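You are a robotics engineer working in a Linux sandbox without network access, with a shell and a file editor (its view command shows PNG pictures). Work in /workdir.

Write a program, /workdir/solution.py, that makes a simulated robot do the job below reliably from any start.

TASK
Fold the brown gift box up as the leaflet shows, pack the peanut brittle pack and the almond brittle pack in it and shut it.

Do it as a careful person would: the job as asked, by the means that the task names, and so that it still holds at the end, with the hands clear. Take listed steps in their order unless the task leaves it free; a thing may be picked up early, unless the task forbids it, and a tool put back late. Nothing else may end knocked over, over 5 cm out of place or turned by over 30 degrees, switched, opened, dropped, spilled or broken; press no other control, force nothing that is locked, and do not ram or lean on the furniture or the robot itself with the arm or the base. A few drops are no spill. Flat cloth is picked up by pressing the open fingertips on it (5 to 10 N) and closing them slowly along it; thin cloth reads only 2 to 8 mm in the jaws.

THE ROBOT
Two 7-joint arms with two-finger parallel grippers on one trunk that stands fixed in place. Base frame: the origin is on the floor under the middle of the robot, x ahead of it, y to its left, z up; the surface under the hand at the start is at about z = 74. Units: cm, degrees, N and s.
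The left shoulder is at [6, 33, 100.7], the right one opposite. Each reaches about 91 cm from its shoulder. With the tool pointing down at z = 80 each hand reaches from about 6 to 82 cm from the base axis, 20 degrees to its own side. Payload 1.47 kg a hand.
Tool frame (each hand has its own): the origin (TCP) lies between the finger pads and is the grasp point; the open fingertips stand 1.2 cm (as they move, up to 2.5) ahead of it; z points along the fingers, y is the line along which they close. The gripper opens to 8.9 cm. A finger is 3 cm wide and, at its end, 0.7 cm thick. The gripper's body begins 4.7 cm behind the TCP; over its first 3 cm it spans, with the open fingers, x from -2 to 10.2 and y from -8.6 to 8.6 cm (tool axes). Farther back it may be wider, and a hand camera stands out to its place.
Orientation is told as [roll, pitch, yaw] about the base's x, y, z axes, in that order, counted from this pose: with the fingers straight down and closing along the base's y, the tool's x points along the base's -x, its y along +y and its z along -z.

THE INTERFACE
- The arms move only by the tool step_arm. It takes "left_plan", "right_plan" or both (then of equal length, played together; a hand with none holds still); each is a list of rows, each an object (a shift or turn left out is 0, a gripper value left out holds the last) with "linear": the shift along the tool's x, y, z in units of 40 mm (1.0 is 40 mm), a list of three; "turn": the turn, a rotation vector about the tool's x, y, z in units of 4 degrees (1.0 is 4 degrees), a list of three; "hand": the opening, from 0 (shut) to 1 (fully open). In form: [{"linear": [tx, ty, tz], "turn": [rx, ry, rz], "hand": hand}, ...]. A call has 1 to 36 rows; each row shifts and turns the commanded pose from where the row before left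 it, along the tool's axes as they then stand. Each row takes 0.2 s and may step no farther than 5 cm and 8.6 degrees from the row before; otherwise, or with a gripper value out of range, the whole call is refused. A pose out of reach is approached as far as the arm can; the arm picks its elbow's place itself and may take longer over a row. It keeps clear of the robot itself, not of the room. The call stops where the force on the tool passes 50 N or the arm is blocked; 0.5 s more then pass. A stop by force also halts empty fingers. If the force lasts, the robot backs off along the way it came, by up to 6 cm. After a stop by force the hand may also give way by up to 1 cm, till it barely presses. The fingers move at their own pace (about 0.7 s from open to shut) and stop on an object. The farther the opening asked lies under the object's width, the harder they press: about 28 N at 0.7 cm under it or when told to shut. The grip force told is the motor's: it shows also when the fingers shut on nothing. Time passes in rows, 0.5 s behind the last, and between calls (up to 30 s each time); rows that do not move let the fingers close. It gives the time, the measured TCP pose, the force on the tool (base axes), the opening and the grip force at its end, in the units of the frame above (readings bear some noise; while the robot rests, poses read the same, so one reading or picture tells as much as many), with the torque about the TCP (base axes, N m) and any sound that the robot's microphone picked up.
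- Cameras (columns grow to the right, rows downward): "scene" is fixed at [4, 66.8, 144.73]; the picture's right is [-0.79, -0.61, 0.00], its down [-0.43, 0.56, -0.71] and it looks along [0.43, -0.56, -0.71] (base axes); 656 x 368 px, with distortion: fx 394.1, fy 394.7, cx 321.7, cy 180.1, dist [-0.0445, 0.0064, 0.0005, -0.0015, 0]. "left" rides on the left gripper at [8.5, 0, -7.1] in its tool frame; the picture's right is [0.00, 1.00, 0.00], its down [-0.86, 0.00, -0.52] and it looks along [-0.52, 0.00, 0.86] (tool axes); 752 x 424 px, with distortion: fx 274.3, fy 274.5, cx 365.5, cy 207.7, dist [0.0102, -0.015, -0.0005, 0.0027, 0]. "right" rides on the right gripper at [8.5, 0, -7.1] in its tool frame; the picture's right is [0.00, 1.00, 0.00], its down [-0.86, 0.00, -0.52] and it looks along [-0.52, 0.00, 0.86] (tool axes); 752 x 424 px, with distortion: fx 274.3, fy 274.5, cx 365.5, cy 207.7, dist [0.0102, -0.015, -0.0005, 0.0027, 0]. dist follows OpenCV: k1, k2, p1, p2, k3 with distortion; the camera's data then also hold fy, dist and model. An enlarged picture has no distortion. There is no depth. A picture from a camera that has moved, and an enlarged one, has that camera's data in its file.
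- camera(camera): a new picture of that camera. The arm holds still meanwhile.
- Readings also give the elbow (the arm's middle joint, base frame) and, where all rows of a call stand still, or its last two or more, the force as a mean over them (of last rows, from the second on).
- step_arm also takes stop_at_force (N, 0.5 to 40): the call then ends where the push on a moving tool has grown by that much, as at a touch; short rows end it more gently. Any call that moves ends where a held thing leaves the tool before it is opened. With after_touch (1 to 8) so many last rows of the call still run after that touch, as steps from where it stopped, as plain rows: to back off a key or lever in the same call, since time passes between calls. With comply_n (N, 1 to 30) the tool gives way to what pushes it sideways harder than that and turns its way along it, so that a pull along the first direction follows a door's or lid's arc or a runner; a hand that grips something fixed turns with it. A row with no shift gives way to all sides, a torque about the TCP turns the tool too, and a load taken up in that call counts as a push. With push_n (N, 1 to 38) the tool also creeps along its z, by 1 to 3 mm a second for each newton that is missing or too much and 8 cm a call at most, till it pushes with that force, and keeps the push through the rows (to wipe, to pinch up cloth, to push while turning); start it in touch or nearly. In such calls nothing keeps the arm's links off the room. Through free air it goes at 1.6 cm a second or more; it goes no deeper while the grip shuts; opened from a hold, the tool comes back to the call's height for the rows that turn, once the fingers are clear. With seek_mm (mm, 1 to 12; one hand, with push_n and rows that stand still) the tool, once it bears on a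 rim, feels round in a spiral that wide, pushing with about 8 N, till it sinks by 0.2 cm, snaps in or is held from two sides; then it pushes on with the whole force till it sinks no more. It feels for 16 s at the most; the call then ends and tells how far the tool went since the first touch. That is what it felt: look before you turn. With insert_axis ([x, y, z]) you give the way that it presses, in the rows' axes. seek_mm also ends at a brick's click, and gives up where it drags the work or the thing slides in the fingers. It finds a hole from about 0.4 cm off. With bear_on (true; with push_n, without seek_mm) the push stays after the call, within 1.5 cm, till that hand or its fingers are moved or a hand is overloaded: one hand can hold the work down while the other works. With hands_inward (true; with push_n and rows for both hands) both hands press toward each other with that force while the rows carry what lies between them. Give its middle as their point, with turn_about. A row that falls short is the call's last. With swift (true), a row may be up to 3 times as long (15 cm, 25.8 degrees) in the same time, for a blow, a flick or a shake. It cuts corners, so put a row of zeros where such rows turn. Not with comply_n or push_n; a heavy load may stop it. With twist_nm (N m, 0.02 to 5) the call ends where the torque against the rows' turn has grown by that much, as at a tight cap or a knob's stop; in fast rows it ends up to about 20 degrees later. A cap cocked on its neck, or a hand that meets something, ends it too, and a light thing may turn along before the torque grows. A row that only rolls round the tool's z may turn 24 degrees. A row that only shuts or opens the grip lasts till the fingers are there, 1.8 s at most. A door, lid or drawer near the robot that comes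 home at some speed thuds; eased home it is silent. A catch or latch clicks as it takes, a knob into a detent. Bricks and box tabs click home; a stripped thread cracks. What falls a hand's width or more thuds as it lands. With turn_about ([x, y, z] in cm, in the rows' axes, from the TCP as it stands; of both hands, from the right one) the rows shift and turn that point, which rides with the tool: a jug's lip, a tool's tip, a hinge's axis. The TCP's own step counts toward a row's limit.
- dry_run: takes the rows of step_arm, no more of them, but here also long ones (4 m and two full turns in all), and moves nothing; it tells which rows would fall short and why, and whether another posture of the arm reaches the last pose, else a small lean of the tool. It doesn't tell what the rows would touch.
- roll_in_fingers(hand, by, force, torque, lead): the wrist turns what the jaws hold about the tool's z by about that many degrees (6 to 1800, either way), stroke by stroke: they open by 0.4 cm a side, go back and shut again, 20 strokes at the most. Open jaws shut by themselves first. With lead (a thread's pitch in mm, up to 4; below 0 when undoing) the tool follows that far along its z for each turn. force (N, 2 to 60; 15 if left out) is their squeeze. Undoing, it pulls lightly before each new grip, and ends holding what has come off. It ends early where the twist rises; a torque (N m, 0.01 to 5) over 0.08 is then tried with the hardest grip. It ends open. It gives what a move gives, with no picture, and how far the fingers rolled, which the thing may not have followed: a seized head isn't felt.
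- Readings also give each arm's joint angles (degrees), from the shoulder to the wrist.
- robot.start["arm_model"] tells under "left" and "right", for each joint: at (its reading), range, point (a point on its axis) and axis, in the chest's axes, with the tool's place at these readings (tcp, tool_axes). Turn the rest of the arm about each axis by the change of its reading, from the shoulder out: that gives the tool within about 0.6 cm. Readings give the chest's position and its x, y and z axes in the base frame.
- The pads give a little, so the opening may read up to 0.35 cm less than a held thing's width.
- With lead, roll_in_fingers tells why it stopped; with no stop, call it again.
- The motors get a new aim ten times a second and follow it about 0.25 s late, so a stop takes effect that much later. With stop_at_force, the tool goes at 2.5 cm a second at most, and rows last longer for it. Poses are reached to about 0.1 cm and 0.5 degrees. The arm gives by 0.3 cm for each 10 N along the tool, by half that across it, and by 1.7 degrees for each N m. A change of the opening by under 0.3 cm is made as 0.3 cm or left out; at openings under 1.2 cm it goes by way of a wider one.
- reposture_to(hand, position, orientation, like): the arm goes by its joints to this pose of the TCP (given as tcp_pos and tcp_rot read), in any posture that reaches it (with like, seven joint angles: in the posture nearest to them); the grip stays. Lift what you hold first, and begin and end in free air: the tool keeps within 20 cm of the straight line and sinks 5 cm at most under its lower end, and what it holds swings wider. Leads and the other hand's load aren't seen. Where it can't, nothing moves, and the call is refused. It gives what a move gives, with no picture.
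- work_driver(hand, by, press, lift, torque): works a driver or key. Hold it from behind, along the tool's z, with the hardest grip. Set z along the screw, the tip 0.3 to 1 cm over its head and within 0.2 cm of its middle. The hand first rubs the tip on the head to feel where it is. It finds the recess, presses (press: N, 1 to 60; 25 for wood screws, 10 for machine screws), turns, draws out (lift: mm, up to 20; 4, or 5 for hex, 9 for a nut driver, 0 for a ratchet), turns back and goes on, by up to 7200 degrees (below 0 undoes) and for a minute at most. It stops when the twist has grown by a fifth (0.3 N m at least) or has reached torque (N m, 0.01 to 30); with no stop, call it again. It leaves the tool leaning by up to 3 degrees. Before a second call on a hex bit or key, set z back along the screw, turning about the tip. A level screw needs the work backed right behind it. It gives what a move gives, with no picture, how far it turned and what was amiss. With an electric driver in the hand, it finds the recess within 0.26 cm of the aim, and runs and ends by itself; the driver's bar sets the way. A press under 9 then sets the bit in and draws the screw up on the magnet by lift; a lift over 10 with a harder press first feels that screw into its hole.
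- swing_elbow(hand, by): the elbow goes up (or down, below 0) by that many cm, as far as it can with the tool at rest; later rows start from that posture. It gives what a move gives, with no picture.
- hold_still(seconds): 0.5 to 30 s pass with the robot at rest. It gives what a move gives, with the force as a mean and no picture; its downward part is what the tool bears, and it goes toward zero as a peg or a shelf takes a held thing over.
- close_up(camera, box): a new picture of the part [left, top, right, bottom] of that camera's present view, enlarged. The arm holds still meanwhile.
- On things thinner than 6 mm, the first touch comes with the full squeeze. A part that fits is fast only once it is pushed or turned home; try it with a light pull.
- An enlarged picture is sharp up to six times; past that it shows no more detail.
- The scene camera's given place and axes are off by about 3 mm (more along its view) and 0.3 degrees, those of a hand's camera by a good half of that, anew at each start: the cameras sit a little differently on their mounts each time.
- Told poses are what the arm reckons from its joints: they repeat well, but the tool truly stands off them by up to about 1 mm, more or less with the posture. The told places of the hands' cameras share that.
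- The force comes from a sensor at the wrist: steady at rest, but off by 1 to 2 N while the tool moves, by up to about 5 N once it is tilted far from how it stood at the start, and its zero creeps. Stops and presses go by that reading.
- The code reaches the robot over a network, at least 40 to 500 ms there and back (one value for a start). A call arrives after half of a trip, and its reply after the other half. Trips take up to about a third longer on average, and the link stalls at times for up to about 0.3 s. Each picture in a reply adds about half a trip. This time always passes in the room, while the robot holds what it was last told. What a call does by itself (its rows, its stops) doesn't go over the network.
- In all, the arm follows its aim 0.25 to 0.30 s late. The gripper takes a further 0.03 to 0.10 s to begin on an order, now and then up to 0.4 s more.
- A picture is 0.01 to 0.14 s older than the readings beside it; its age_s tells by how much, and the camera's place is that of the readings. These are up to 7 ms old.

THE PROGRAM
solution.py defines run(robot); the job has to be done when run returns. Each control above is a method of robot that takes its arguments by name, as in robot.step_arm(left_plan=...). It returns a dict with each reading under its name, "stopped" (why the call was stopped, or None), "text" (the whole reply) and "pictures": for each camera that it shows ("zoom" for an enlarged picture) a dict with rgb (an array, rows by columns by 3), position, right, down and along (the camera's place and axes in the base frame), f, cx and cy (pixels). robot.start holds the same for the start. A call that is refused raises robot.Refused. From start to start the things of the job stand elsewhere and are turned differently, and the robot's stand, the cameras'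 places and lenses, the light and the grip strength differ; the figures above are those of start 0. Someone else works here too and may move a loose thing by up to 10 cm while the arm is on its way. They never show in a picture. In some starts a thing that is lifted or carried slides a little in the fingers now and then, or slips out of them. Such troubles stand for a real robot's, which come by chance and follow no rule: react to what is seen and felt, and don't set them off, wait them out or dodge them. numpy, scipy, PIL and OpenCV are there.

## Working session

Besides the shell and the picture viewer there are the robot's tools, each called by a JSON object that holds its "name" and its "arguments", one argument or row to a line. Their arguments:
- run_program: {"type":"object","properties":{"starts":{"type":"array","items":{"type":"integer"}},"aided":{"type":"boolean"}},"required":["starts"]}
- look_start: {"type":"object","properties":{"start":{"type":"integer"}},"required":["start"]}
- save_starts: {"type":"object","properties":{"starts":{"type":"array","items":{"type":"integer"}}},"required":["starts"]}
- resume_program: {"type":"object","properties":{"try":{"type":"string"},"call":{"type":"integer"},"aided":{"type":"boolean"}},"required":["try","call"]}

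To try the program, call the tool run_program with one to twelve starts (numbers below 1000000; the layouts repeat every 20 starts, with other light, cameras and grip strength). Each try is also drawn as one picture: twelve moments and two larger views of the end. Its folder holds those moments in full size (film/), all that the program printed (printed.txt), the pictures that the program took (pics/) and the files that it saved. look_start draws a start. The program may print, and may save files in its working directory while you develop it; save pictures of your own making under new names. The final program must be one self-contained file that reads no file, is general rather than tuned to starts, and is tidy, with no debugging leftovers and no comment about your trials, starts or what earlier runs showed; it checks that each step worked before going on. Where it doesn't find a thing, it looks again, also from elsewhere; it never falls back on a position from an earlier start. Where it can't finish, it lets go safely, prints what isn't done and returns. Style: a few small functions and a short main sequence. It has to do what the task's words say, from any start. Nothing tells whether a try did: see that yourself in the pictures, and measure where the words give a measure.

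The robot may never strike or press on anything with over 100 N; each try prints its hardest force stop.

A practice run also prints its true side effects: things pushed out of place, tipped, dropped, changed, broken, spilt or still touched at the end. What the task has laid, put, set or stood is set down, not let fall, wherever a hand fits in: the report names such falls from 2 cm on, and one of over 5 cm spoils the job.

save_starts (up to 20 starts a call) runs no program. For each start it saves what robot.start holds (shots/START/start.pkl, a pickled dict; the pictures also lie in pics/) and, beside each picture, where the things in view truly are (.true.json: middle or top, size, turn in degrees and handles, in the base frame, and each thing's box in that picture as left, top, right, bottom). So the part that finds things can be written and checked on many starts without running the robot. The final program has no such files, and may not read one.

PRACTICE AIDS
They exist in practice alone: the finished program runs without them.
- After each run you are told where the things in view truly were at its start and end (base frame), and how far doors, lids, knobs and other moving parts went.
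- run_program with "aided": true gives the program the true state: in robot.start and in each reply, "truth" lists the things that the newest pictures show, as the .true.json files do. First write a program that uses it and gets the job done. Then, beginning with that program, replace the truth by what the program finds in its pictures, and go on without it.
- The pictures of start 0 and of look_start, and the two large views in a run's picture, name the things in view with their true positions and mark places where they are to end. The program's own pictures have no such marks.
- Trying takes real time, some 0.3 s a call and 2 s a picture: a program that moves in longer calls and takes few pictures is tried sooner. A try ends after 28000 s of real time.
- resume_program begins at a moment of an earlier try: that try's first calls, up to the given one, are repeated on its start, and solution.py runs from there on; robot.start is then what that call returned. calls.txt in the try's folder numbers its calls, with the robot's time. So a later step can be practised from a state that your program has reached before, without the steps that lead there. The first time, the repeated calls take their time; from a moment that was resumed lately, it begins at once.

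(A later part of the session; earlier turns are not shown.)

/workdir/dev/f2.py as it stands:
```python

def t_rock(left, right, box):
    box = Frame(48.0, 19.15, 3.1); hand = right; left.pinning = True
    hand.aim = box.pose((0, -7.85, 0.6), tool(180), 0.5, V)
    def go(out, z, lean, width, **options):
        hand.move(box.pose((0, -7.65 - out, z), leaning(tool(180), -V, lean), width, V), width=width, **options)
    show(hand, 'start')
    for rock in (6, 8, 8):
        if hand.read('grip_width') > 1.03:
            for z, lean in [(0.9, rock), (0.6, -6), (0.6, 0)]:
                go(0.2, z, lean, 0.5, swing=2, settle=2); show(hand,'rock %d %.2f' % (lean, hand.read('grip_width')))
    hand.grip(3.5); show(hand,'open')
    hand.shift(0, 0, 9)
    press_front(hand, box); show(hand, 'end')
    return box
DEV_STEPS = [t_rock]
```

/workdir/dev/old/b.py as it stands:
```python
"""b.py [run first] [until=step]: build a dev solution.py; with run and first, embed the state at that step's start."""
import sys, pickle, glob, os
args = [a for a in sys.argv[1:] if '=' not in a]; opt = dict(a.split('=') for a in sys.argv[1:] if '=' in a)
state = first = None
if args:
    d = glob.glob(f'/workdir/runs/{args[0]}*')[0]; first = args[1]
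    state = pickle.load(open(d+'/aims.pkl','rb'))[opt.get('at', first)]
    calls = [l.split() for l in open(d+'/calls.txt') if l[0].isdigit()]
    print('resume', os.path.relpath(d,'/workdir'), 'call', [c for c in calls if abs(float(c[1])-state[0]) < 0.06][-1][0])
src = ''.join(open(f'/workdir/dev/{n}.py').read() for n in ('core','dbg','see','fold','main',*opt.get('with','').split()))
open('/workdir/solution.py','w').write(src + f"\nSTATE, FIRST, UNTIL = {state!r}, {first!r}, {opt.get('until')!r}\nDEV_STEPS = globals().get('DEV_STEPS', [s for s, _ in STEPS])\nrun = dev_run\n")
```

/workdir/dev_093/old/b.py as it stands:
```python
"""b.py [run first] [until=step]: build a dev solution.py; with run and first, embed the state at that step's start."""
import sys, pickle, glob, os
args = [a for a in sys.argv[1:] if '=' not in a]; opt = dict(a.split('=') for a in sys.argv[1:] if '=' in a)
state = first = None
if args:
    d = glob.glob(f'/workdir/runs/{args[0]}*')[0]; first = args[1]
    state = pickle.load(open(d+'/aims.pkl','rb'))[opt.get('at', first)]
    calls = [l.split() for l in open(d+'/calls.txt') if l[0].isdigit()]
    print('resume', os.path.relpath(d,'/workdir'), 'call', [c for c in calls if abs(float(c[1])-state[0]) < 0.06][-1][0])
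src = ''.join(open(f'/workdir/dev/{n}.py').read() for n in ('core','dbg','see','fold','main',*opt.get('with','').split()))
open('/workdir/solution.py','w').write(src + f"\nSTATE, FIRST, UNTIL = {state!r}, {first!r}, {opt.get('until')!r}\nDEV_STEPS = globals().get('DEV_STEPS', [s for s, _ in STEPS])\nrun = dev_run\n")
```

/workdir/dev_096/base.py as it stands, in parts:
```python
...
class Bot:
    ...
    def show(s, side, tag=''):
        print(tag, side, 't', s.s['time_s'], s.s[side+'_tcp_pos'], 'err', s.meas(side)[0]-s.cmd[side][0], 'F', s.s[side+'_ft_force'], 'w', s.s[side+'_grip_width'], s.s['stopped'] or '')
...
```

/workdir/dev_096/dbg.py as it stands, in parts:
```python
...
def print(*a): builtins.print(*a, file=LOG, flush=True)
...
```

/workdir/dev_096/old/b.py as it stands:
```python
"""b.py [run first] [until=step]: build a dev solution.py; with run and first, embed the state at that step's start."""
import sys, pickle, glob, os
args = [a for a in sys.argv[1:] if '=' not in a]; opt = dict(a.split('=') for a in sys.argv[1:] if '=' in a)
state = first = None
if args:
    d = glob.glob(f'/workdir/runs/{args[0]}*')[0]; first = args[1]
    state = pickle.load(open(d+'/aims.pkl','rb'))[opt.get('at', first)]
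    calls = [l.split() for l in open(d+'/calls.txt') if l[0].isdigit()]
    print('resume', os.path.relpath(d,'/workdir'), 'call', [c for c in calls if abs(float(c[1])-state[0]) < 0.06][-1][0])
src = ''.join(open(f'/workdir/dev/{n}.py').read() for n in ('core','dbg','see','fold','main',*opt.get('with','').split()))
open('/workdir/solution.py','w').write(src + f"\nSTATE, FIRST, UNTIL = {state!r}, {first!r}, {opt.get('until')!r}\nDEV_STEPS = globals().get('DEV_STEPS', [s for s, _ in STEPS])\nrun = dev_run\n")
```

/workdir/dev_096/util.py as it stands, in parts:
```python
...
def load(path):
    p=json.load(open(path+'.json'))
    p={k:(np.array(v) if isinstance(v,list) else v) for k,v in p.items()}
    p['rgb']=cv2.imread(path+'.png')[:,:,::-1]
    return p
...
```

```bash
cd /workdir && sed -n '/^rolled/,$p' $(ls -d runs/*_start278 | tail -1)/log.txt | cut -c1-160; python3 dev/b.py final=1 && python3 dev/smoke.py && diff final_v1.py solution.py
```

```text
rolled r 0 0 0 w0.0 | FW=51 IW=24 LFE=89 LS=86 RFE=89 RS=87 WT=55
pinch 16.7 0.92 r 2 4 1 w0.9 | FW=90 IW=109 LFE=90 LS=89 RFE=90 RS=89 WT=71 box=48.6,18.3,-1
open r 0 0 0 w3.6 | IW=102 WT=76
   !! 435.0 right None ['heard: click, click']
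press r 1 1 20 w0.0 | FW=89 IW=95 WT=84
press r 1 1 29 w0.0 | FW=90 IW=91 WT=88
== slide_tray 441 [48.5 18.3 -0.2] T 48.6,18.3,-1 A=42.7,-21,75.7,-177 LBE=92 LFE=90 LS=89 P=52.1,-20.5,75.7,-177 RBE=92 RFE=90 RS=89 IW=91 WT=88 FW=90
963 lines; longest 118
The box is folded, packed and shut.
smoke: calls 750 time 942.4
599c599
<     """Hold the front wall up with one finger, turn the inner wall down with the other, and squeeze them together."""
---
>     """Hold the front wall up, turn the inner wall down and squeeze them together; tell whether both were pinched."""
611,613c611,615
<     for z, lean in [(0.9, 6), (0.6, -6), (0.9, 8), (0.6, -6), (0.9, 8), (0.6, 0)]:
<         if hand.read('grip_width') > 1.2:
<             go(0.2, z, lean, 0.5, swing=2, settle=2)
---
>     for rock in (6, 8, 8):
>         if hand.read('grip_width') > 1.03:
>             for z, lean in [(0.9, rock), (0.6, -6), (0.6, 0)]:
>                 go(0.2, z, lean, 0.5, swing=2, settle=2)
>     pinched = 0.75 < hand.read('grip_width') < 1.5
615a618
>     return pinched
837,845c840,849
<     heard = left.clicks + right.clicks
<     for _ in attempts('the tabs did not click'):
<         right.swing_to(box.pose((0, -16, 20), tool(90), HALF), -270)
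<         for side in (1, -1):
<             nudge(right, box, side)
<         raise_front(right, left, box)
<         left.bear(box.axes @ V * 3 - 28 * UP)
<         roll_front(right, box)
<         pinch_front(right, box)
---
>     heard, rolled = left.clicks + right.clicks, False
>     for _ in attempts('the tabs did not click', 4):
>         if not rolled:
>             right.swing_to(box.pose((0, -16, 20), tool(90), HALF), -270)
>             for side in (1, -1):
>                 nudge(right, box, side)
>             raise_front(right, left, box)
>             left.bear(box.axes @ V * 3 - 28 * UP)
>             roll_front(right, box)
>         rolled = pinch_front(right, box)
```

```bash
cd /workdir && md5sum solution.py && cp solution.py final_v2.py && grep -c "show(" final_v2.py; grep -n "== fold_front" runs/088_start193/log.txt runs/088_start278/log.txt | cut -c1-120; awk '$1>203 && $1<290 && /hold_still/' runs/088_start193/calls.txt; awk '$1>178 && $1<270 && /hold_still/' runs/088_start278/calls.txt; python3 - <<'E'
import pickle
for r in ('088_start193','088_start278'):
    print(r, pickle.load(open(f'/workdir/runs/{r}/aims.pkl','rb'))['fold_front'][2])
E
```

```text
6679814937d8c0e87b7385d8fa37b9cc  solution.py
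0
runs/088_start193/log.txt:40:== fold_front 415 [47.9 19.1  0.6] T 47.9,19.1,1 A=40.7,-14.2,75.7,89 P=40.6,-23.6,75.7,89 
runs/088_start278/log.txt:38:== fold_front 308 [48.5 18.3 -0.2] T 48.6,18.4,0 A=42.7,-21,75.7,-177 P=52.1,-20.5,75.7,-17
229 469.9 s hold_still
255 529.3 s hold_still
205 357.6 s hold_still
236 416.5 s hold_still
088_start193 (47.8717116537791, 19.125330632652716, 0.6459923355737258)
088_start278 (48.47545546521193, 18.31869715538406, -0.19142635690567666)
```

```bash
cd /workdir && sed 's/Frame(48.0, 19.15, 3.1)/Frame(47.872, 19.125, 0.646)/' dev/f2.py > dev/f4.py && sed 's/Frame(48.0, 19.15, 3.1)/Frame(48.475, 18.319, -0.191)/' dev/f2.py > dev/f5.py && python3 dev/b.py with=f4
```

```text
(no output)
```

{"name": "resume_program", "arguments": {
  "try": "088_start193",
  "call": 255,
  "aided": true
}}

```text
start 193: the program ran to its end; ended at 561 s after 17 calls; force stops 0; side effects: gift box is still touched; picture: runs/104_start193/film.png
truly, at the start (base frame, cm): brown gift box middle [36.4, 10.3, 74.1], turned -61.0 degrees; peanut brittle pack middle [40.6, -23.6, 75.7], turned 89.0 degrees; brown gift box inside top [36.6, 10.4, 74.3], turned -61.0 degrees; almond brittle pack middle [40.7, -14.2, 75.7], turned 89.0 degrees; brown gift box back wall middle [45.1, 15.2, 74.1], turned to -0.0 degrees (shut 90.0, open 0.0); brittle board middle [40.7, -18.9, 74.4], turned 89.0 degrees; brown gift box left back ear middle [39.7, 24.6, 74.1], turned to 0.0 degrees (shut 90.0, open 0.0); brown gift box lid middle [53.3, 19.8, 74.1], turned to 0.0 degrees (shut 90.0, open 0.0); brown gift box right back ear middle [50.4, 5.6, 74.1], turned to 0.0 degrees (shut 90.0, open 0.0); brown gift box left side middle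 [31.1, 19.8, 74.1], turned to 0.0 degrees (shut 90.0, open 0.0); brown gift box left lid wing middle [48.6, 28.5, 74.1], turned to 0.0 degrees (shut 90.0, open 0.0); brown gift box right side middle [41.8, 0.8, 74.1], turned to 0.0 degrees (shut 90.0, open 0.0); brown gift box right lid wing middle [58.4, 11.3, 74.1], turned to 0.0 degrees (shut 90.0, open 0.0); brown gift box right front ear middle [32.9, -4.2, 74.1], turned to -0.0 degrees (shut 90.0, open 0.0); brown gift box front wall middle [27.8, 5.4, 74.1], turned to -0.0 degrees (shut 90.0, open 0.0); brown gift box lid flap middle [61.0, 24.2, 74.1], turned to 0.0 degrees (shut 90.0, open 0.0)
truly, at the end (base frame, cm): brown gift box middle [47.9, 19.0, 74.1], turned 0.0 degrees; peanut brittle pack middle [40.6, -23.6, 75.7], turned 89.0 degrees; brown gift box inside top [47.9, 19.2, 74.3], turned 0.0 degrees; almond brittle pack middle [40.7, -14.2, 75.7], turned 89.0 degrees; brown gift box wall top middle [48.0, 11.7, 78.7], turned to 90.4 degrees (shut 90.0, open 0.0); brown gift box left back ear middle [41.8, 26.2, 76.4], turned to 92.4 degrees (shut 90.0, open 0.0); brown gift box back wall middle [47.9, 29.0, 74.1], turned to 0.0 degrees (shut 90.0, open 0.0); brown gift box right back ear middle [54.0, 26.3, 76.4], turned to 93.0 degrees (shut 90.0, open 0.0); brown gift box inner wall middle [48.0, 12.1, 76.4], turned to 88.7 degrees (shut 90.0, open 0.0); brown gift box front wall middle [48.0, 11.4, 76.4], turned to 89.3 degrees (shut 90.0, open 0.0); brown gift box left side middle [39.3, 19.0, 76.4], turned to 89.3 degrees (shut 90.0, open 0.0); brown gift box right side middle [56.6, 19.1, 76.4], turned to 89.2 degrees (shut 90.0, open 0.0); brown gift box left front ear middle [42.2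, 11.7, 76.4], turned to 89.6 degrees (shut 90.0, open 0.0); brown gift box right front ear middle [53.8, 11.7, 76.4], turned to 89.6 degrees (shut 90.0, open 0.0); brown gift box lid middle [47.8, 38.4, 74.1], turned to -0.0 degrees (shut 90.0, open 0.0); brown gift box left lid wing middle [37.9, 38.6, 74.2], turned to 0.0 degrees (shut 90.0, open 0.0)
truly, parts that move: brown gift box back wall turns from 90 (shut) to 0 (open) degrees: -0 at the start, -0 to -0 on the way, 0 at the end; brown gift box left back ear turns from 90 (shut) to 0 (open) degrees: 0 at the start, 0 to 92.5 on the way, 92.4 at the end; brown gift box lid turns from 90 (shut) to 0 (open) degrees: 0 at the start, 0 to 0 on the way, -0 at the end; brown gift box right back ear turns from 90 (shut) to 0 (open) degrees: 0 at the start, 0 to 93 on the way, 93 at the end; brown gift box left side turns from 90 (shut) to 0 (open) degrees: 0 at the start, 0 to 92 on the way, 89.3 at the end; brown gift box left lid wing turns from 90 (shut) to 0 (open) degrees: 0 at the start, 0 to 0 on the way, 0 at the end; brown gift box right side turns from 90 (shut) to 0 (open) degrees: 0 at the start, 0 to 92 on the way, 89.2 at the end; brown gift box right lid wing turns from 90 (shut) to 0 (open) degrees: 0 at the start, 0 to 0 on the way, 0 at the end
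```

```bash
cd /workdir && cat $(ls -d runs/*_start193 | tail -1)/log.txt | cut -c1-140; python3 dev/b.py with=f5
```

```text
== t_rock 529 None T None 
start r 2 5 5 w1.9 | A=40.7,-14.2,75.7,89 FW=88 IW=82 LBE=92 LFE=90 LS=90 P=40.6,-23.6,75.7,89 RBE=93 RFE=90 RS=90 WT=83 box=48,19,0
rock 6 1.29 r 2 3 2 w1.3 | FW=89 IW=105 WT=70 box=47.9,19,0
rock -6 1.16 r -1 -3 7 w1.2 | FW=91 IW=108 LS=89 RS=88 WT=72
rock 0 0.96 r 1 0 6 w1.0 | FW=90 IW=107 WT=73
open r 0 0 0 w3.6 | IW=103 WT=76
   !! 551.2 right None ['heard: click, click']
press r 0 0 19 w0.0 | IW=93 RS=89 WT=86
press r 0 0 29 w0.0 | IW=89 WT=90
end r 0 0 0 w0.0 | FW=89
== end 561 [47.9 19.1  0.6] T 47.9,19,0 A=40.7,-14.2,75.7,89 FW=89 IW=89 LBE=92 LFE=90 LS=89 P=40.6,-23.6,75.7,89 RBE=93 RFE=90 RS=89 WT=90
```

{"name": "resume_program", "arguments": {
  "try": "088_start278",
  "call": 236,
  "aided": true
}}

```text
start 278: the program ran to its end; ended at 443 s after 17 calls; force stops 0; side effects: gift box is still touched; picture: runs/105_start278/film.png
truly, at the start (base frame, cm): brown gift box middle [55.3, 14.3, 74.1], turned -9.0 degrees; peanut brittle pack middle [52.1, -20.5, 75.7], turned -177.0 degrees; brown gift box inside top [55.3, 14.4, 74.3], turned -9.0 degrees; almond brittle pack middle [42.7, -21.0, 75.7], turned -177.0 degrees; brittle board middle [47.4, -20.8, 74.4], turned -177.0 degrees; brown gift box left side middle [44.5, 15.9, 74.1], turned to 0.0 degrees (shut 90.0, open 0.0); brown gift box left back ear middle [46.0, 25.7, 74.1], turned to 0.0 degrees (shut 90.0, open 0.0); brown gift box left front ear middle [43.0, 5.9, 74.1], turned to -0.0 degrees (shut 90.0, open 0.0); brown gift box back wall middle [56.8, 24.1, 74.1], turned to -0.0 degrees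 (shut 90.0, open 0.0); brown gift box left lid wing middle [48.5, 35.2, 74.1], turned to 0.0 degrees (shut 90.0, open 0.0); brown gift box front wall middle [53.8, 4.4, 74.1], turned to -0.0 degrees (shut 90.0, open 0.0); brown gift box wall top middle [53.4, 1.9, 74.1], turned to -0.0 degrees (shut 90.0, open 0.0); brown gift box inner wall middle [53.0, -0.6, 74.1], turned to 0.0 degrees (shut 90.0, open 0.0); brown gift box lid middle [58.2, 33.4, 74.1], turned to 0.0 degrees (shut 90.0, open 0.0); brown gift box right side middle [66.1, 12.6, 74.1], turned to 0.0 degrees (shut 90.0, open 0.0); brown gift box right back ear middle [67.6, 22.3, 74.1], turned to 0.0 degrees (shut 90.0, open 0.0)
truly, at the end (base frame, cm): brown gift box middle [48.6, 18.4, 74.1], turned -1.0 degrees; peanut brittle pack middle [52.1, -20.5, 75.7], turned -177.0 degrees; brown gift box inside top [48.6, 18.5, 74.3], turned -1.0 degrees; almond brittle pack middle [42.7, -21.0, 75.7], turned -177.0 degrees; brown gift box wall top middle [48.6, 11.0, 78.7], turned to 88.7 degrees (shut 90.0, open 0.0); brown gift box left back ear middle [42.6, 25.7, 76.4], turned to 92.1 degrees (shut 90.0, open 0.0); brown gift box back wall middle [48.8, 28.3, 74.1], turned to 0.0 degrees (shut 90.0, open 0.0); brown gift box right back ear middle [54.9, 25.5, 76.4], turned to 92.3 degrees (shut 90.0, open 0.0); brown gift box inner wall middle [48.6, 11.4, 76.5], turned to 90.4 degrees (shut 90.0, open 0.0); brown gift box front wall middle [48.6, 10.7, 76.4], turned to 89.3 degrees (shut 90.0, open 0.0); brown gift box left side middle [40.0, 18.5, 76.4], turned to 89.1 degrees (shut 90.0, open 0.0); brown gift box right side middle [57.3, 18.3, 76.4], turned to 89.1 degrees (shut 90.0, open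 0.0); brown gift box left front ear middle [42.7, 11.1, 76.4], turned to 89.6 degrees (shut 90.0, open 0.0); brown gift box right front ear middle [54.4, 11.0, 76.4], turned to 89.6 degrees (shut 90.0, open 0.0); brown gift box lid middle [48.9, 37.7, 74.2], turned to -0.0 degrees (shut 90.0, open 0.0); brown gift box left lid wing middle [39.0, 38.1, 74.2], turned to 0.0 degrees (shut 90.0, open 0.0)
truly, parts that move: brown gift box left side turns from 90 (shut) to 0 (open) degrees: 0 at the start, 0 to 90.3 on the way, 89.1 at the end; brown gift box left back ear turns from 90 (shut) to 0 (open) degrees: 0 at the start, 0 to 92.1 on the way, 92.1 at the end; brown gift box left front ear turns from 90 (shut) to 0 (open) degrees: -0 at the start, -0 to 93.2 on the way, 89.6 at the end; brown gift box back wall turns from 90 (shut) to 0 (open) degrees: -0 at the start, -0 to 0.1 on the way, 0 at the end; brown gift box left lid wing turns from 90 (shut) to 0 (open) degrees: 0 at the start, 0 to 0 on the way, 0 at the end; brown gift box front wall turns from 90 (shut) to 0 (open) degrees: -0 at the start, -0 to 90.6 on the way, 89.3 at the end; brown gift box wall top turns from 90 (shut) to 0 (open) degrees: -0 at the start, -0 to 98.2 on the way, 88.7 at the end; brown gift box inner wall turns from 90 (shut) to 0 (open) degrees: 0 at the start, 0 to 109.5 on the way, 90.4 at the end
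```

```bash
cd /workdir && cat $(ls -d runs/*_start278 | tail -1)/log.txt | cut -c1-140; cp final_v2.py solution.py; md5sum solution.py
```

```text
== t_rock 416 None T None 
start r 2 7 5 w1.9 | A=42.7,-21,75.7,-177 FW=88 IW=80 LBE=92 LFE=90 LS=90 P=52.1,-20.5,75.7,-177 RBE=92 RFE=90 RS=90 WT=85 box=48.6,18.4,-1
rock 6 1.28 r 4 7 2 w1.3 | FW=89 IW=104 WT=70
rock -6 1.15 r -1 -2 9 w1.2 | FW=91 IW=110 LS=88 RS=89 WT=71
rock 0 0.95 r 1 3 6 w1.0 | FW=90 IW=108 WT=72
open r 0 0 0 w3.5 | IW=103 WT=76
   !! 437.6 right None ['heard: click, click']
press r 0 1 20 w0.0 | FW=89 IW=96 LS=89 WT=83
press r 0 0 29 w0.0 | FW=90 IW=90 WT=89
end r 0 0 0 w0.0 | FW=89
== end 442 [48.5 18.3 -0.2] T 48.6,18.4,-1 A=42.7,-21,75.7,-177 FW=89 IW=90 LBE=92 LFE=90 LS=89 P=52.1,-20.5,75.7,-177 RBE=92 RFE=90 RS=89 W
6679814937d8c0e87b7385d8fa37b9cc  solution.py
```

{"name": "run_program", "arguments": {
  "starts": [31004,32113,33238,34340,35462,36583,37606,38727,39850,40977]
}}

```text
start 31004: the program ran to its end; ended at 1188 s after 630 calls; force stops 0; side effects: none; picture: runs/106_start31004/film.png
truly, at the start (base frame, cm): brown gift box middle [48.0, 19.1, 74.1], turned 3.0 degrees; peanut brittle pack middle [43.7, -24.6, 75.7], turned 22.0 degrees; brown gift box inside top [48.0, 19.2, 74.3], turned 3.0 degrees; almond brittle pack middle [52.4, -21.2, 75.7], turned 22.0 degrees; brown gift box left side middle [37.1, 18.5, 74.1], turned to 0.0 degrees (shut 90.0, open 0.0); brown gift box front wall middle [48.5, 9.2, 74.1], turned to -0.0 degrees (shut 90.0, open 0.0); brown gift box left front ear middle [37.6, 8.4, 74.1], turned to -0.0 degrees (shut 90.0, open 0.0); brown gift box wall top middle [48.6, 6.6, 74.1], turned to -0.0 degrees (shut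 90.0, open 0.0); brown gift box inner wall middle [48.8, 4.0, 74.1], turned to 0.0 degrees (shut 90.0, open 0.0); brown gift box back wall middle [47.5, 29.0, 74.1], turned to -0.0 degrees (shut 90.0, open 0.0); brown gift box left back ear middle [36.6, 28.4, 74.1], turned to 0.0 degrees (shut 90.0, open 0.0); brown gift box right side middle [58.9, 19.6, 74.1], turned to 0.0 degrees (shut 90.0, open 0.0); brown gift box right front ear middle [59.4, 9.5, 74.1], turned to -0.0 degrees (shut 90.0, open 0.0); brown gift box right back ear middle [58.4, 29.5, 74.1], turned to 0.0 degrees (shut 90.0, open 0.0); brittle board middle [48.1, -22.9, 74.4], turned 22.0 degrees; brown gift box lid middle [47.0, 38.4, 74.1], turned to 0.0 degrees (shut 90.0, open 0.0)
truly, at the end (base frame, cm): brown gift box middle [45.9, 12.2, 74.1], turned 0.0 degrees; brown gift box inside top [45.9, 12.3, 74.3], turned 0.0 degrees; brown gift box left lid wing middle [37.9, 12.6, 76.7], turned to 95.6 degrees (shut 90.0, open 0.0); brown gift box left side middle [37.2, 12.1, 76.4], turned to 89.8 degrees (shut 90.0, open 0.0); brown gift box wall top middle [45.9, 4.8, 78.6], turned to 91.2 degrees (shut 90.0, open 0.0); brown gift box lid middle [45.9, 12.8, 78.4], turned to 94.0 degrees (shut 90.0, open 0.0); brown gift box left back ear middle [39.8, 19.4, 76.4], turned to 91.7 degrees (shut 90.0, open 0.0); brown gift box lid flap middle [45.9, 5.6, 76.4], turned to 85.6 degrees (shut 90.0, open 0.0); brown gift box inner wall middle [45.9, 5.2, 76.4], turned to 87.9 degrees (shut 90.0, open 0.0); brown gift box front wall middle [45.9, 4.5, 76.4], turned to 89.3 degrees (shut 90.0, open 0.0); brown gift box back wall middle [45.9, 19.9, 76.4], turned to 87.7 degrees (shut 90.0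, open 0.0); brown gift box right lid wing middle [53.9, 12.6, 76.7], turned to 96.9 degrees (shut 90.0, open 0.0); brittle board middle [48.1, -22.9, 74.4], turned 22.0 degrees; brown gift box right side middle [54.6, 12.2, 76.4], turned to 89.5 degrees (shut 90.0, open 0.0)
truly, parts that move: brown gift box left side turns from 90 (shut) to 0 (open) degrees: 0 at the start, 0 to 149 on the way, 89.8 at the end; brown gift box front wall turns from 90 (shut) to 0 (open) degrees: -0 at the start, -0 to 90.6 on the way, 89.3 at the end; brown gift box left front ear turns from 90 (shut) to 0 (open) degrees: -0 at the start, -38.6 to 155.3 on the way, 89.6 at the end; brown gift box wall top turns from 90 (shut) to 0 (open) degrees: -0 at the start, -0 to 98.1 on the way, 91.2 at the end; brown gift box inner wall turns from 90 (shut) to 0 (open) degrees: 0 at the start, 0 to 108.8 on the way, 87.9 at the end; brown gift box back wall turns from 90 (shut) to 0 (open) degrees: -0 at the start, -0 to 90.7 on the way, 87.7 at the end; brown gift box left back ear turns from 90 (shut) to 0 (open) degrees: 0 at the start, -38.5 to 159.1 on the way, 91.7 at the end; brown gift box right side turns from 90 (shut) to 0 (open) degrees: 0 at the start, 0 to 146.6 on the way, 89.5 at the end
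The box is folded, packed and shut.

start 32113: the program ran to its end; ended at 1248 s after 684 calls; force stops 0; side effects: none; picture: runs/106_start32113/film.png
truly, at the start (base frame, cm): brown gift box middle [36.4, 10.3, 74.1], turned -61.0 degrees; peanut brittle pack middle [40.6, -23.6, 75.7], turned 89.0 degrees; brown gift box inside top [36.6, 10.4, 74.3], turned -61.0 degrees; almond brittle pack middle [40.7, -14.2, 75.7], turned 89.0 degrees; brown gift box back wall middle [45.1, 15.2, 74.1], turned to -0.0 degrees (shut 90.0, open 0.0); brown gift box left back ear middle [39.7, 24.6, 74.1], turned to 0.0 degrees (shut 90.0, open 0.0); brown gift box lid middle [53.3, 19.8, 74.1], turned to 0.0 degrees (shut 90.0, open 0.0); brown gift box right back ear middle [50.4, 5.6, 74.1], turned to 0.0 degrees (shut 90.0, open 0.0); brown gift box left side middle [31.1, 19.8, 74.1], turned to 0.0 degrees (shut 90.0, open 0.0); brown gift box left lid wing middle [48.6, 28.5, 74.1], turned to 0.0 degrees (shut 90.0, open 0.0); brown gift box right side middle [41.8, 0.8, 74.1], turned to 0.0 degrees (shut 90.0, open 0.0); brown gift box right lid wing middle [58.4, 11.3, 74.1], turned to 0.0 degrees (shut 90.0, open 0.0); brown gift box front wall middle [27.8, 5.4, 74.1], turned to -0.0 degrees (shut 90.0, open 0.0); brown gift box lid flap middle [61.0, 24.2, 74.1], turned to 0.0 degrees (shut 90.0, open 0.0); brittle board middle [40.7, -18.9, 74.4], turned 89.0 degrees; brown gift box left front ear middle [22.2, 14.8, 74.1], turned to -0.0 degrees (shut 90.0, open 0.0)
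truly, at the end (base frame, cm): brown gift box middle [46.2, 11.8, 74.1], turned 0.0 degrees; brown gift box inside top [46.2, 12.0, 74.3], turned 0.0 degrees; brown gift box left lid wing middle [38.1, 12.3, 76.9], turned to 95.5 degrees (shut 90.0, open 0.0); brown gift box left side middle [37.5, 11.8, 76.4], turned to 89.2 degrees (shut 90.0, open 0.0); brown gift box lid middle [46.2, 12.5, 78.6], turned to 92.9 degrees (shut 90.0, open 0.0); brown gift box wall top middle [46.1, 4.5, 78.7], turned to 89.6 degrees (shut 90.0, open 0.0); brown gift box left back ear middle [40.0, 19.2, 76.4], turned to 89.3 degrees (shut 90.0, open 0.0); brown gift box lid flap middle [46.1, 5.3, 76.8], turned to 86.6 degrees (shut 90.0, open 0.0); brown gift box inner wall middle [46.1, 4.8, 76.4], turned to 89.5 degrees (shut 90.0, open 0.0); brown gift box front wall middle [46.1, 4.1, 76.4], turned to 89.3 degrees (shut 90.0, open 0.0); brown gift box back wall middle [46.2, 19.6, 76.4], turned to 87.2 degrees (shut 90.0, open 0.0); brown gift box right lid wing middle [54.2, 12.2, 76.9], turned to 95.6 degrees (shut 90.0, open 0.0); brittle board middle [40.7, -18.9, 74.4], turned 89.0 degrees; brown gift box right side middle [54.8, 11.8, 76.4], turned to 89.2 degrees (shut 90.0, open 0.0)
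truly, parts that move: brown gift box back wall turns from 90 (shut) to 0 (open) degrees: -0 at the start, -0 to 90.7 on the way, 87.2 at the end; brown gift box left back ear turns from 90 (shut) to 0 (open) degrees: 0 at the start, -20.7 to 160.4 on the way, 89.3 at the end; brown gift box lid turns from 90 (shut) to 0 (open) degrees: 0 at the start, 0 to 106.7 on the way, 92.9 at the end; brown gift box right back ear turns from 90 (shut) to 0 (open) degrees: 0 at the start, -27.9 to 161.6 on the way, 91 at the end; brown gift box left side turns from 90 (shut) to 0 (open) degrees: 0 at the start, 0 to 143.4 on the way, 89.2 at the end; brown gift box left lid wing turns from 90 (shut) to 0 (open) degrees: 0 at the start, 0 to 161.8 on the way, 95.5 at the end; brown gift box right side turns from 90 (shut) to 0 (open) degrees: 0 at the start, 0 to 146.6 on the way, 89.2 at the end; brown gift box right lid wing turns from 90 (shut) to 0 (open) degrees: 0 at the start, 0 to 162.8 on the way, 95.6 at the end
The box is folded, packed and shut.

start 33238: the program ran to its end; ended at 1155 s after 684 calls; force stops 0; side effects: none; picture: runs/106_start33238/film.png
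truly, at the start (base frame, cm): brown gift box middle [55.3, 14.3, 74.1], turned -9.0 degrees; peanut brittle pack middle [52.1, -20.5, 75.7], turned -177.0 degrees; brown gift box inside top [55.3, 14.4, 74.3], turned -9.0 degrees; almond brittle pack middle [42.7, -21.0, 75.7], turned -177.0 degrees; brown gift box left side middle [44.5, 15.9, 74.1], turned to 0.0 degrees (shut 90.0, open 0.0); brown gift box left back ear middle [46.0, 25.7, 74.1], turned to 0.0 degrees (shut 90.0, open 0.0); brittle board middle [47.4, -20.8, 74.4], turned -177.0 degrees; brown gift box left front ear middle [43.0, 5.9, 74.1], turned to -0.0 degrees (shut 90.0, open 0.0); brown gift box back wall middle [56.8, 24.1, 74.1], turned to -0.0 degrees (shut 90.0, open 0.0); brown gift box left lid wing middle [48.5, 35.2, 74.1], turned to 0.0 degrees (shut 90.0, open 0.0); brown gift box inner wall middle [53.0, -0.6, 74.1], turned to 0.0 degrees (shut 90.0, open 0.0); brown gift box front wall middle [53.8, 4.4, 74.1], turned to -0.0 degrees (shut 90.0, open 0.0); brown gift box wall top middle [53.4, 1.9, 74.1], turned to -0.0 degrees (shut 90.0, open 0.0); brown gift box lid middle [58.2, 33.4, 74.1], turned to 0.0 degrees (shut 90.0, open 0.0); brown gift box right side middle [66.1, 12.6, 74.1], turned to 0.0 degrees (shut 90.0, open 0.0); brown gift box right back ear middle [67.6, 22.3, 74.1], turned to 0.0 degrees (shut 90.0, open 0.0)
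truly, at the end (base frame, cm): brown gift box middle [46.0, 11.2, 74.1], turned -1.0 degrees; brown gift box inside top [46.0, 11.4, 74.3], turned -1.0 degrees; brown gift box left lid wing middle [38.0, 11.7, 76.8], turned to 95.5 degrees (shut 90.0, open 0.0); brown gift box left side middle [37.3, 11.3, 76.4], turned to 89.3 degrees (shut 90.0, open 0.0); brown gift box lid middle [46.0, 11.9, 78.5], turned to 93.4 degrees (shut 90.0, open 0.0); brown gift box wall top middle [45.9, 3.9, 78.6], turned to 90.6 degrees (shut 90.0, open 0.0); brown gift box left back ear middle [39.9, 18.6, 76.4], turned to 90.9 degrees (shut 90.0, open 0.0); brown gift box lid flap middle [45.9, 4.7, 76.6], turned to 86.2 degrees (shut 90.0, open 0.0); brown gift box inner wall middle [45.9, 4.3, 76.4], turned to 88.5 degrees (shut 90.0, open 0.0); brown gift box front wall middle [45.9, 3.5, 76.4], turned to 89.3 degrees (shut 90.0, open 0.0); brown gift box back wall middle [46.1, 19.0, 76.4], turned to 87.4 degrees (shut 90.0, open 0.0); brown gift box right lid wing middle [54.0, 11.6, 76.8], turned to 95.8 degrees (shut 90.0, open 0.0); brittle board middle [47.3, -20.8, 74.4], turned -177.0 degrees; brown gift box right side middle [54.7, 11.1, 76.4], turned to 89.4 degrees (shut 90.0, open 0.0)
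truly, parts that move: brown gift box left side turns from 90 (shut) to 0 (open) degrees: 0 at the start, 0 to 144.3 on the way, 89.3 at the end; brown gift box left back ear turns from 90 (shut) to 0 (open) degrees: 0 at the start, -23.2 to 159.5 on the way, 90.9 at the end; brown gift box left front ear turns from 90 (shut) to 0 (open) degrees: -0 at the start, -23.2 to 158.8 on the way, 89.6 at the end; brown gift box back wall turns from 90 (shut) to 0 (open) degrees: -0 at the start, -0 to 90.6 on the way, 87.4 at the end; brown gift box left lid wing turns from 90 (shut) to 0 (open) degrees: 0 at the start, 0 to 162.3 on the way, 95.5 at the end; brown gift box inner wall turns from 90 (shut) to 0 (open) degrees: 0 at the start, 0 to 108.6 on the way, 88.5 at the end; brown gift box front wall turns from 90 (shut) to 0 (open) degrees: -0 at the start, -0 to 90.7 on the way, 89.3 at the end; brown gift box wall top turns from 90 (shut) to 0 (open) degrees: -0 at the start, -0 to 98.2 on the way, 90.6 at the end
The box is folded, packed and shut.

start 34340: the program ran to its end; ended at 1042 s after 637 calls; force stops 0; side effects: none; picture: runs/106_start34340/film.png
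truly, at the start (base frame, cm): brown gift box middle [40.0, 13.7, 74.1], turned 7.0 degrees; peanut brittle pack middle [53.2, -29.4, 75.7], turned 146.0 degrees; brown gift box inside top [39.9, 13.8, 74.3], turned 7.0 degrees; almond brittle pack middle [45.4, -24.2, 75.7], turned 146.0 degrees; brown gift box right side middle [50.8, 15.1, 74.1], turned to 0.0 degrees (shut 90.0, open 0.0); brown gift box front wall middle [41.2, 3.8, 74.1], turned to -0.0 degrees (shut 90.0, open 0.0); brown gift box right front ear middle [52.1, 5.0, 74.1], turned to -0.0 degrees (shut 90.0, open 0.0); brown gift box wall top middle [41.6, 1.3, 74.1], turned to -0.0 degrees (shut 90.0, open 0.0); brown gift box inner wall middle [41.9, -1.3, 74.1], turned to 0.0 degrees (shut 90.0, open 0.0); brittle board middle [49.3, -26.8, 74.4], turned 146.0 degrees; brown gift box back wall middle [38.7, 23.5, 74.1], turned to -0.0 degrees (shut 90.0, open 0.0); brown gift box right back ear middle [49.5, 24.8, 74.1], turned to 0.0 degrees (shut 90.0, open 0.0); brown gift box left side middle [29.1, 12.3, 74.1], turned to 0.0 degrees (shut 90.0, open 0.0); brown gift box left front ear middle [30.5, 2.2, 74.1], turned to -0.0 degrees (shut 90.0, open 0.0); brown gift box left back ear middle [27.9, 22.1, 74.1], turned to 0.0 degrees (shut 90.0, open 0.0); brown gift box lid middle [37.5, 32.8, 74.1], turned to 0.0 degrees (shut 90.0, open 0.0)
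truly, at the end (base frame, cm): brown gift box middle [45.9, 11.2, 74.1], turned 0.0 degrees; brown gift box inside top [45.9, 11.4, 74.3], turned 0.0 degrees; brown gift box left lid wing middle [37.9, 11.6, 76.9], turned to 95.2 degrees (shut 90.0, open 0.0); brown gift box left side middle [37.3, 11.1, 76.4], turned to 89.9 degrees (shut 90.0, open 0.0); brown gift box lid middle [45.9, 11.9, 78.6], turned to 93.2 degrees (shut 90.0, open 0.0); brown gift box wall top middle [46.0, 3.8, 78.7], turned to 89.1 degrees (shut 90.0, open 0.0); brown gift box left back ear middle [39.8, 18.5, 76.4], turned to 90.0 degrees (shut 90.0, open 0.0); brown gift box lid flap middle [46.0, 4.7, 76.7], turned to 86.3 degrees (shut 90.0, open 0.0); brown gift box inner wall middle [46.0, 4.2, 76.4], turned to 90.0 degrees (shut 90.0, open 0.0); brown gift box front wall middle [46.0, 3.5, 76.4], turned to 89.3 degrees (shut 90.0, open 0.0); brown gift box back wall middle [45.9, 19.0, 76.4], turned to 87.3 degrees (shut 90.0, open 0.0); brown gift box right lid wing middle [54.0, 11.7, 76.9], turned to 95.1 degrees (shut 90.0, open 0.0); brittle board middle [49.3, -26.8, 74.4], turned 146.0 degrees; brown gift box right side middle [54.6, 11.2, 76.4], turned to 89.2 degrees (shut 90.0, open 0.0)
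truly, parts that move: brown gift box right side turns from 90 (shut) to 0 (open) degrees: 0 at the start, 0 to 145.8 on the way, 89.2 at the end; brown gift box front wall turns from 90 (shut) to 0 (open) degrees: -0 at the start, -0 to 90.5 on the way, 89.3 at the end; brown gift box right front ear turns from 90 (shut) to 0 (open) degrees: -0 at the start, -27.3 to 156.6 on the way, 89.6 at the end; brown gift box wall top turns from 90 (shut) to 0 (open) degrees: -0 at the start, -0 to 98 on the way, 89.1 at the end; brown gift box inner wall turns from 90 (shut) to 0 (open) degrees: 0 at the start, 0 to 108.9 on the way, 90 at the end; brown gift box back wall turns from 90 (shut) to 0 (open) degrees: -0 at the start, -0.1 to 90.6 on the way, 87.3 at the end; brown gift box right back ear turns from 90 (shut) to 0 (open) degrees: 0 at the start, -27.3 to 160.1 on the way, 89.8 at the end; brown gift box left side turns from 90 (shut) to 0 (open) degrees: 0 at the start, 0 to 152.4 on the way, 89.9 at the end
The box is folded, packed and shut.

start 35462: the program ran to its end; ended at 1177 s after 683 calls; force stops 0; side effects: none; picture: runs/106_start35462/film.png
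truly, at the start (base frame, cm): brown gift box middle [47.8, 15.3, 74.1], turned -89.0 degrees; peanut brittle pack middle [45.5, -17.6, 75.7], turned 26.0 degrees; brown gift box inside top [48.0, 15.3, 74.3], turned -89.0 degrees; almond brittle pack middle [53.9, -13.4, 75.7], turned 26.0 degrees; brown gift box front wall middle [37.9, 15.1, 74.1], turned to -0.0 degrees (shut 90.0, open 0.0); brittle board middle [49.7, -15.5, 74.4], turned 26.0 degrees; brown gift box wall top middle [35.3, 15.1, 74.1], turned to -0.0 degrees (shut 90.0, open 0.0); brown gift box inner wall middle [32.8, 15.0, 74.1], turned to 0.0 degrees (shut 90.0, open 0.0); brown gift box right side middle [48.0, 4.4, 74.1], turned to 0.0 degrees (shut 90.0, open 0.0); brown gift box left side middle [47.6, 26.2, 74.1], turned to 0.0 degrees (shut 90.0, open 0.0); brown gift box right front ear middle [37.9, 4.2, 74.1], turned to -0.0 degrees (shut 90.0, open 0.0); brown gift box left front ear middle [37.5, 26.0, 74.1], turned to -0.0 degrees (shut 90.0, open 0.0); brown gift box back wall middle [57.8, 15.5, 74.1], turned to -0.0 degrees (shut 90.0, open 0.0); brown gift box right back ear middle [57.9, 4.6, 74.1], turned to 0.0 degrees (shut 90.0, open 0.0); brown gift box left back ear middle [57.5, 26.4, 74.1], turned to 0.0 degrees (shut 90.0, open 0.0); brown gift box lid middle [67.2, 15.6, 74.1], turned to 0.0 degrees (shut 90.0, open 0.0)
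truly, at the end (base frame, cm): brown gift box middle [46.1, 11.8, 74.1], turned 0.0 degrees; brown gift box inside top [46.1, 12.0, 74.3], turned 0.0 degrees; brown gift box left lid wing middle [38.0, 12.2, 76.9], turned to 95.6 degrees (shut 90.0, open 0.0); brown gift box left side middle [37.4, 11.8, 76.4], turned to 89.2 degrees (shut 90.0, open 0.0); brown gift box lid middle [46.1, 12.5, 78.6], turned to 92.7 degrees (shut 90.0, open 0.0); brown gift box wall top middle [46.1, 4.5, 78.7], turned to 88.6 degrees (shut 90.0, open 0.0); brown gift box left back ear middle [39.9, 19.1, 76.4], turned to 91.0 degrees (shut 90.0, open 0.0); brown gift box lid flap middle [46.1, 5.3, 76.8], turned to 86.9 degrees (shut 90.0, open 0.0); brown gift box inner wall middle [46.1, 4.9, 76.5], turned to 90.5 degrees (shut 90.0, open 0.0); brown gift box front wall middle [46.1, 4.1, 76.4], turned to 89.3 degrees (shut 90.0, open 0.0); brown gift box back wall middle [46.0, 19.6, 76.4], turned to 87.4 degrees (shut 90.0, open 0.0); brown gift box right lid wing middle [54.1, 12.3, 76.9], turned to 95.7 degrees (shut 90.0, open 0.0); brown gift box right side middle [54.8, 11.9, 76.4], turned to 89.2 degrees (shut 90.0, open 0.0); brittle board middle [49.7, -15.5, 74.4], turned 26.0 degrees
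truly, parts that move: brown gift box front wall turns from 90 (shut) to 0 (open) degrees: -0 at the start, -0 to 90.6 on the way, 89.3 at the end; brown gift box wall top turns from 90 (shut) to 0 (open) degrees: -0 at the start, -0 to 98.2 on the way, 88.6 at the end; brown gift box inner wall turns from 90 (shut) to 0 (open) degrees: 0 at the start, 0 to 108.9 on the way, 90.5 at the end; brown gift box right side turns from 90 (shut) to 0 (open) degrees: 0 at the start, 0 to 143.9 on the way, 89.2 at the end; brown gift box left side turns from 90 (shut) to 0 (open) degrees: 0 at the start, 0 to 143.8 on the way, 89.2 at the end; brown gift box right front ear turns from 90 (shut) to 0 (open) degrees: -0 at the start, -21.8 to 156.8 on the way, 89.6 at the end; brown gift box left front ear turns from 90 (shut) to 0 (open) degrees: -0 at the start, -22 to 156.8 on the way, 89.6 at the end; brown gift box back wall turns from 90 (shut) to 0 (open) degrees: -0 at the start, -0 to 90.6 on the way, 87.4 at the end
The box is folded, packed and shut.

start 36583: the program ran to its end; ended at 1428 s after 704 calls; force stops 0; side effects: none; picture: runs/106_start36583/film.png
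truly, at the start (base frame, cm): brown gift box middle [39.5, 5.2, 74.1], turned -113.0 degrees; peanut brittle pack middle [40.6, -27.1, 75.7], turned -55.0 degrees; brown gift box inside top [39.7, 5.1, 74.3], turned -113.0 degrees; almond brittle pack middle [45.9, -34.8, 75.7], turned -55.0 degrees; brittle board middle [43.3, -31.0, 74.4], turned -55.0 degrees; brown gift box front wall middle [30.4, 9.1, 74.1], turned to -0.0 degrees (shut 90.0, open 0.0); brown gift box left side middle [43.9, 15.2, 74.1], turned to 0.0 degrees (shut 90.0, open 0.0); brown gift box left front ear middle [34.5, 19.2, 74.1], turned to -0.0 degrees (shut 90.0, open 0.0); brown gift box wall top middle [28.0, 10.2, 74.1], turned to -0.0 degrees (shut 90.0, open 0.0); brown gift box inner wall middle [25.7, 11.2, 74.1], turned to -0.0 degrees (shut 90.0, open 0.0); brown gift box back wall middle [48.7, 1.3, 74.1], turned to -0.0 degrees (shut 90.0, open 0.0); brown gift box left back ear middle [52.9, 11.3, 74.1], turned to 0.0 degrees (shut 90.0, open 0.0); brown gift box right side middle [35.2, -4.8, 74.1], turned to 0.0 degrees (shut 90.0, open 0.0); brown gift box right front ear middle [25.9, -0.8, 74.1], turned to -0.0 degrees (shut 90.0, open 0.0); brown gift box right lid wing middle [53.6, -11.6, 74.1], turned to 0.0 degrees (shut 90.0, open 0.0); brown gift box right back ear middle [44.3, -8.7, 74.1], turned to 0.0 degrees (shut 90.0, open 0.0)
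truly, at the end (base frame, cm): brown gift box middle [46.1, 11.6, 74.1], turned 0.0 degrees; brown gift box inside top [46.1, 11.7, 74.3], turned 0.0 degrees; brown gift box left lid wing middle [38.1, 11.9, 76.9], turned to 96.5 degrees (shut 90.0, open 0.0); brown gift box left side middle [37.5, 11.5, 76.4], turned to 91.2 degrees (shut 90.0, open 0.0); brown gift box lid middle [46.1, 12.3, 78.6], turned to 93.3 degrees (shut 90.0, open 0.0); brown gift box wall top middle [46.1, 4.2, 78.7], turned to 86.3 degrees (shut 90.0, open 0.0); brown gift box lid flap middle [46.1, 5.0, 76.7], turned to 86.3 degrees (shut 90.0, open 0.0); brown gift box inner wall middle [46.1, 4.6, 76.5], turned to 92.8 degrees (shut 90.0, open 0.0); brown gift box front wall middle [46.1, 3.9, 76.4], turned to 89.4 degrees (shut 90.0, open 0.0); brown gift box back wall middle [46.0, 19.3, 76.4], turned to 87.4 degrees (shut 90.0, open 0.0); brittle board middle [43.3, -31.0, 74.4], turned -55.0 degrees; brown gift box right lid wing middle [54.0, 12.0, 76.9], turned to 97.4 degrees (shut 90.0, open 0.0); brown gift box right side middle [54.7, 11.6, 76.4], turned to 89.7 degrees (shut 90.0, open 0.0)
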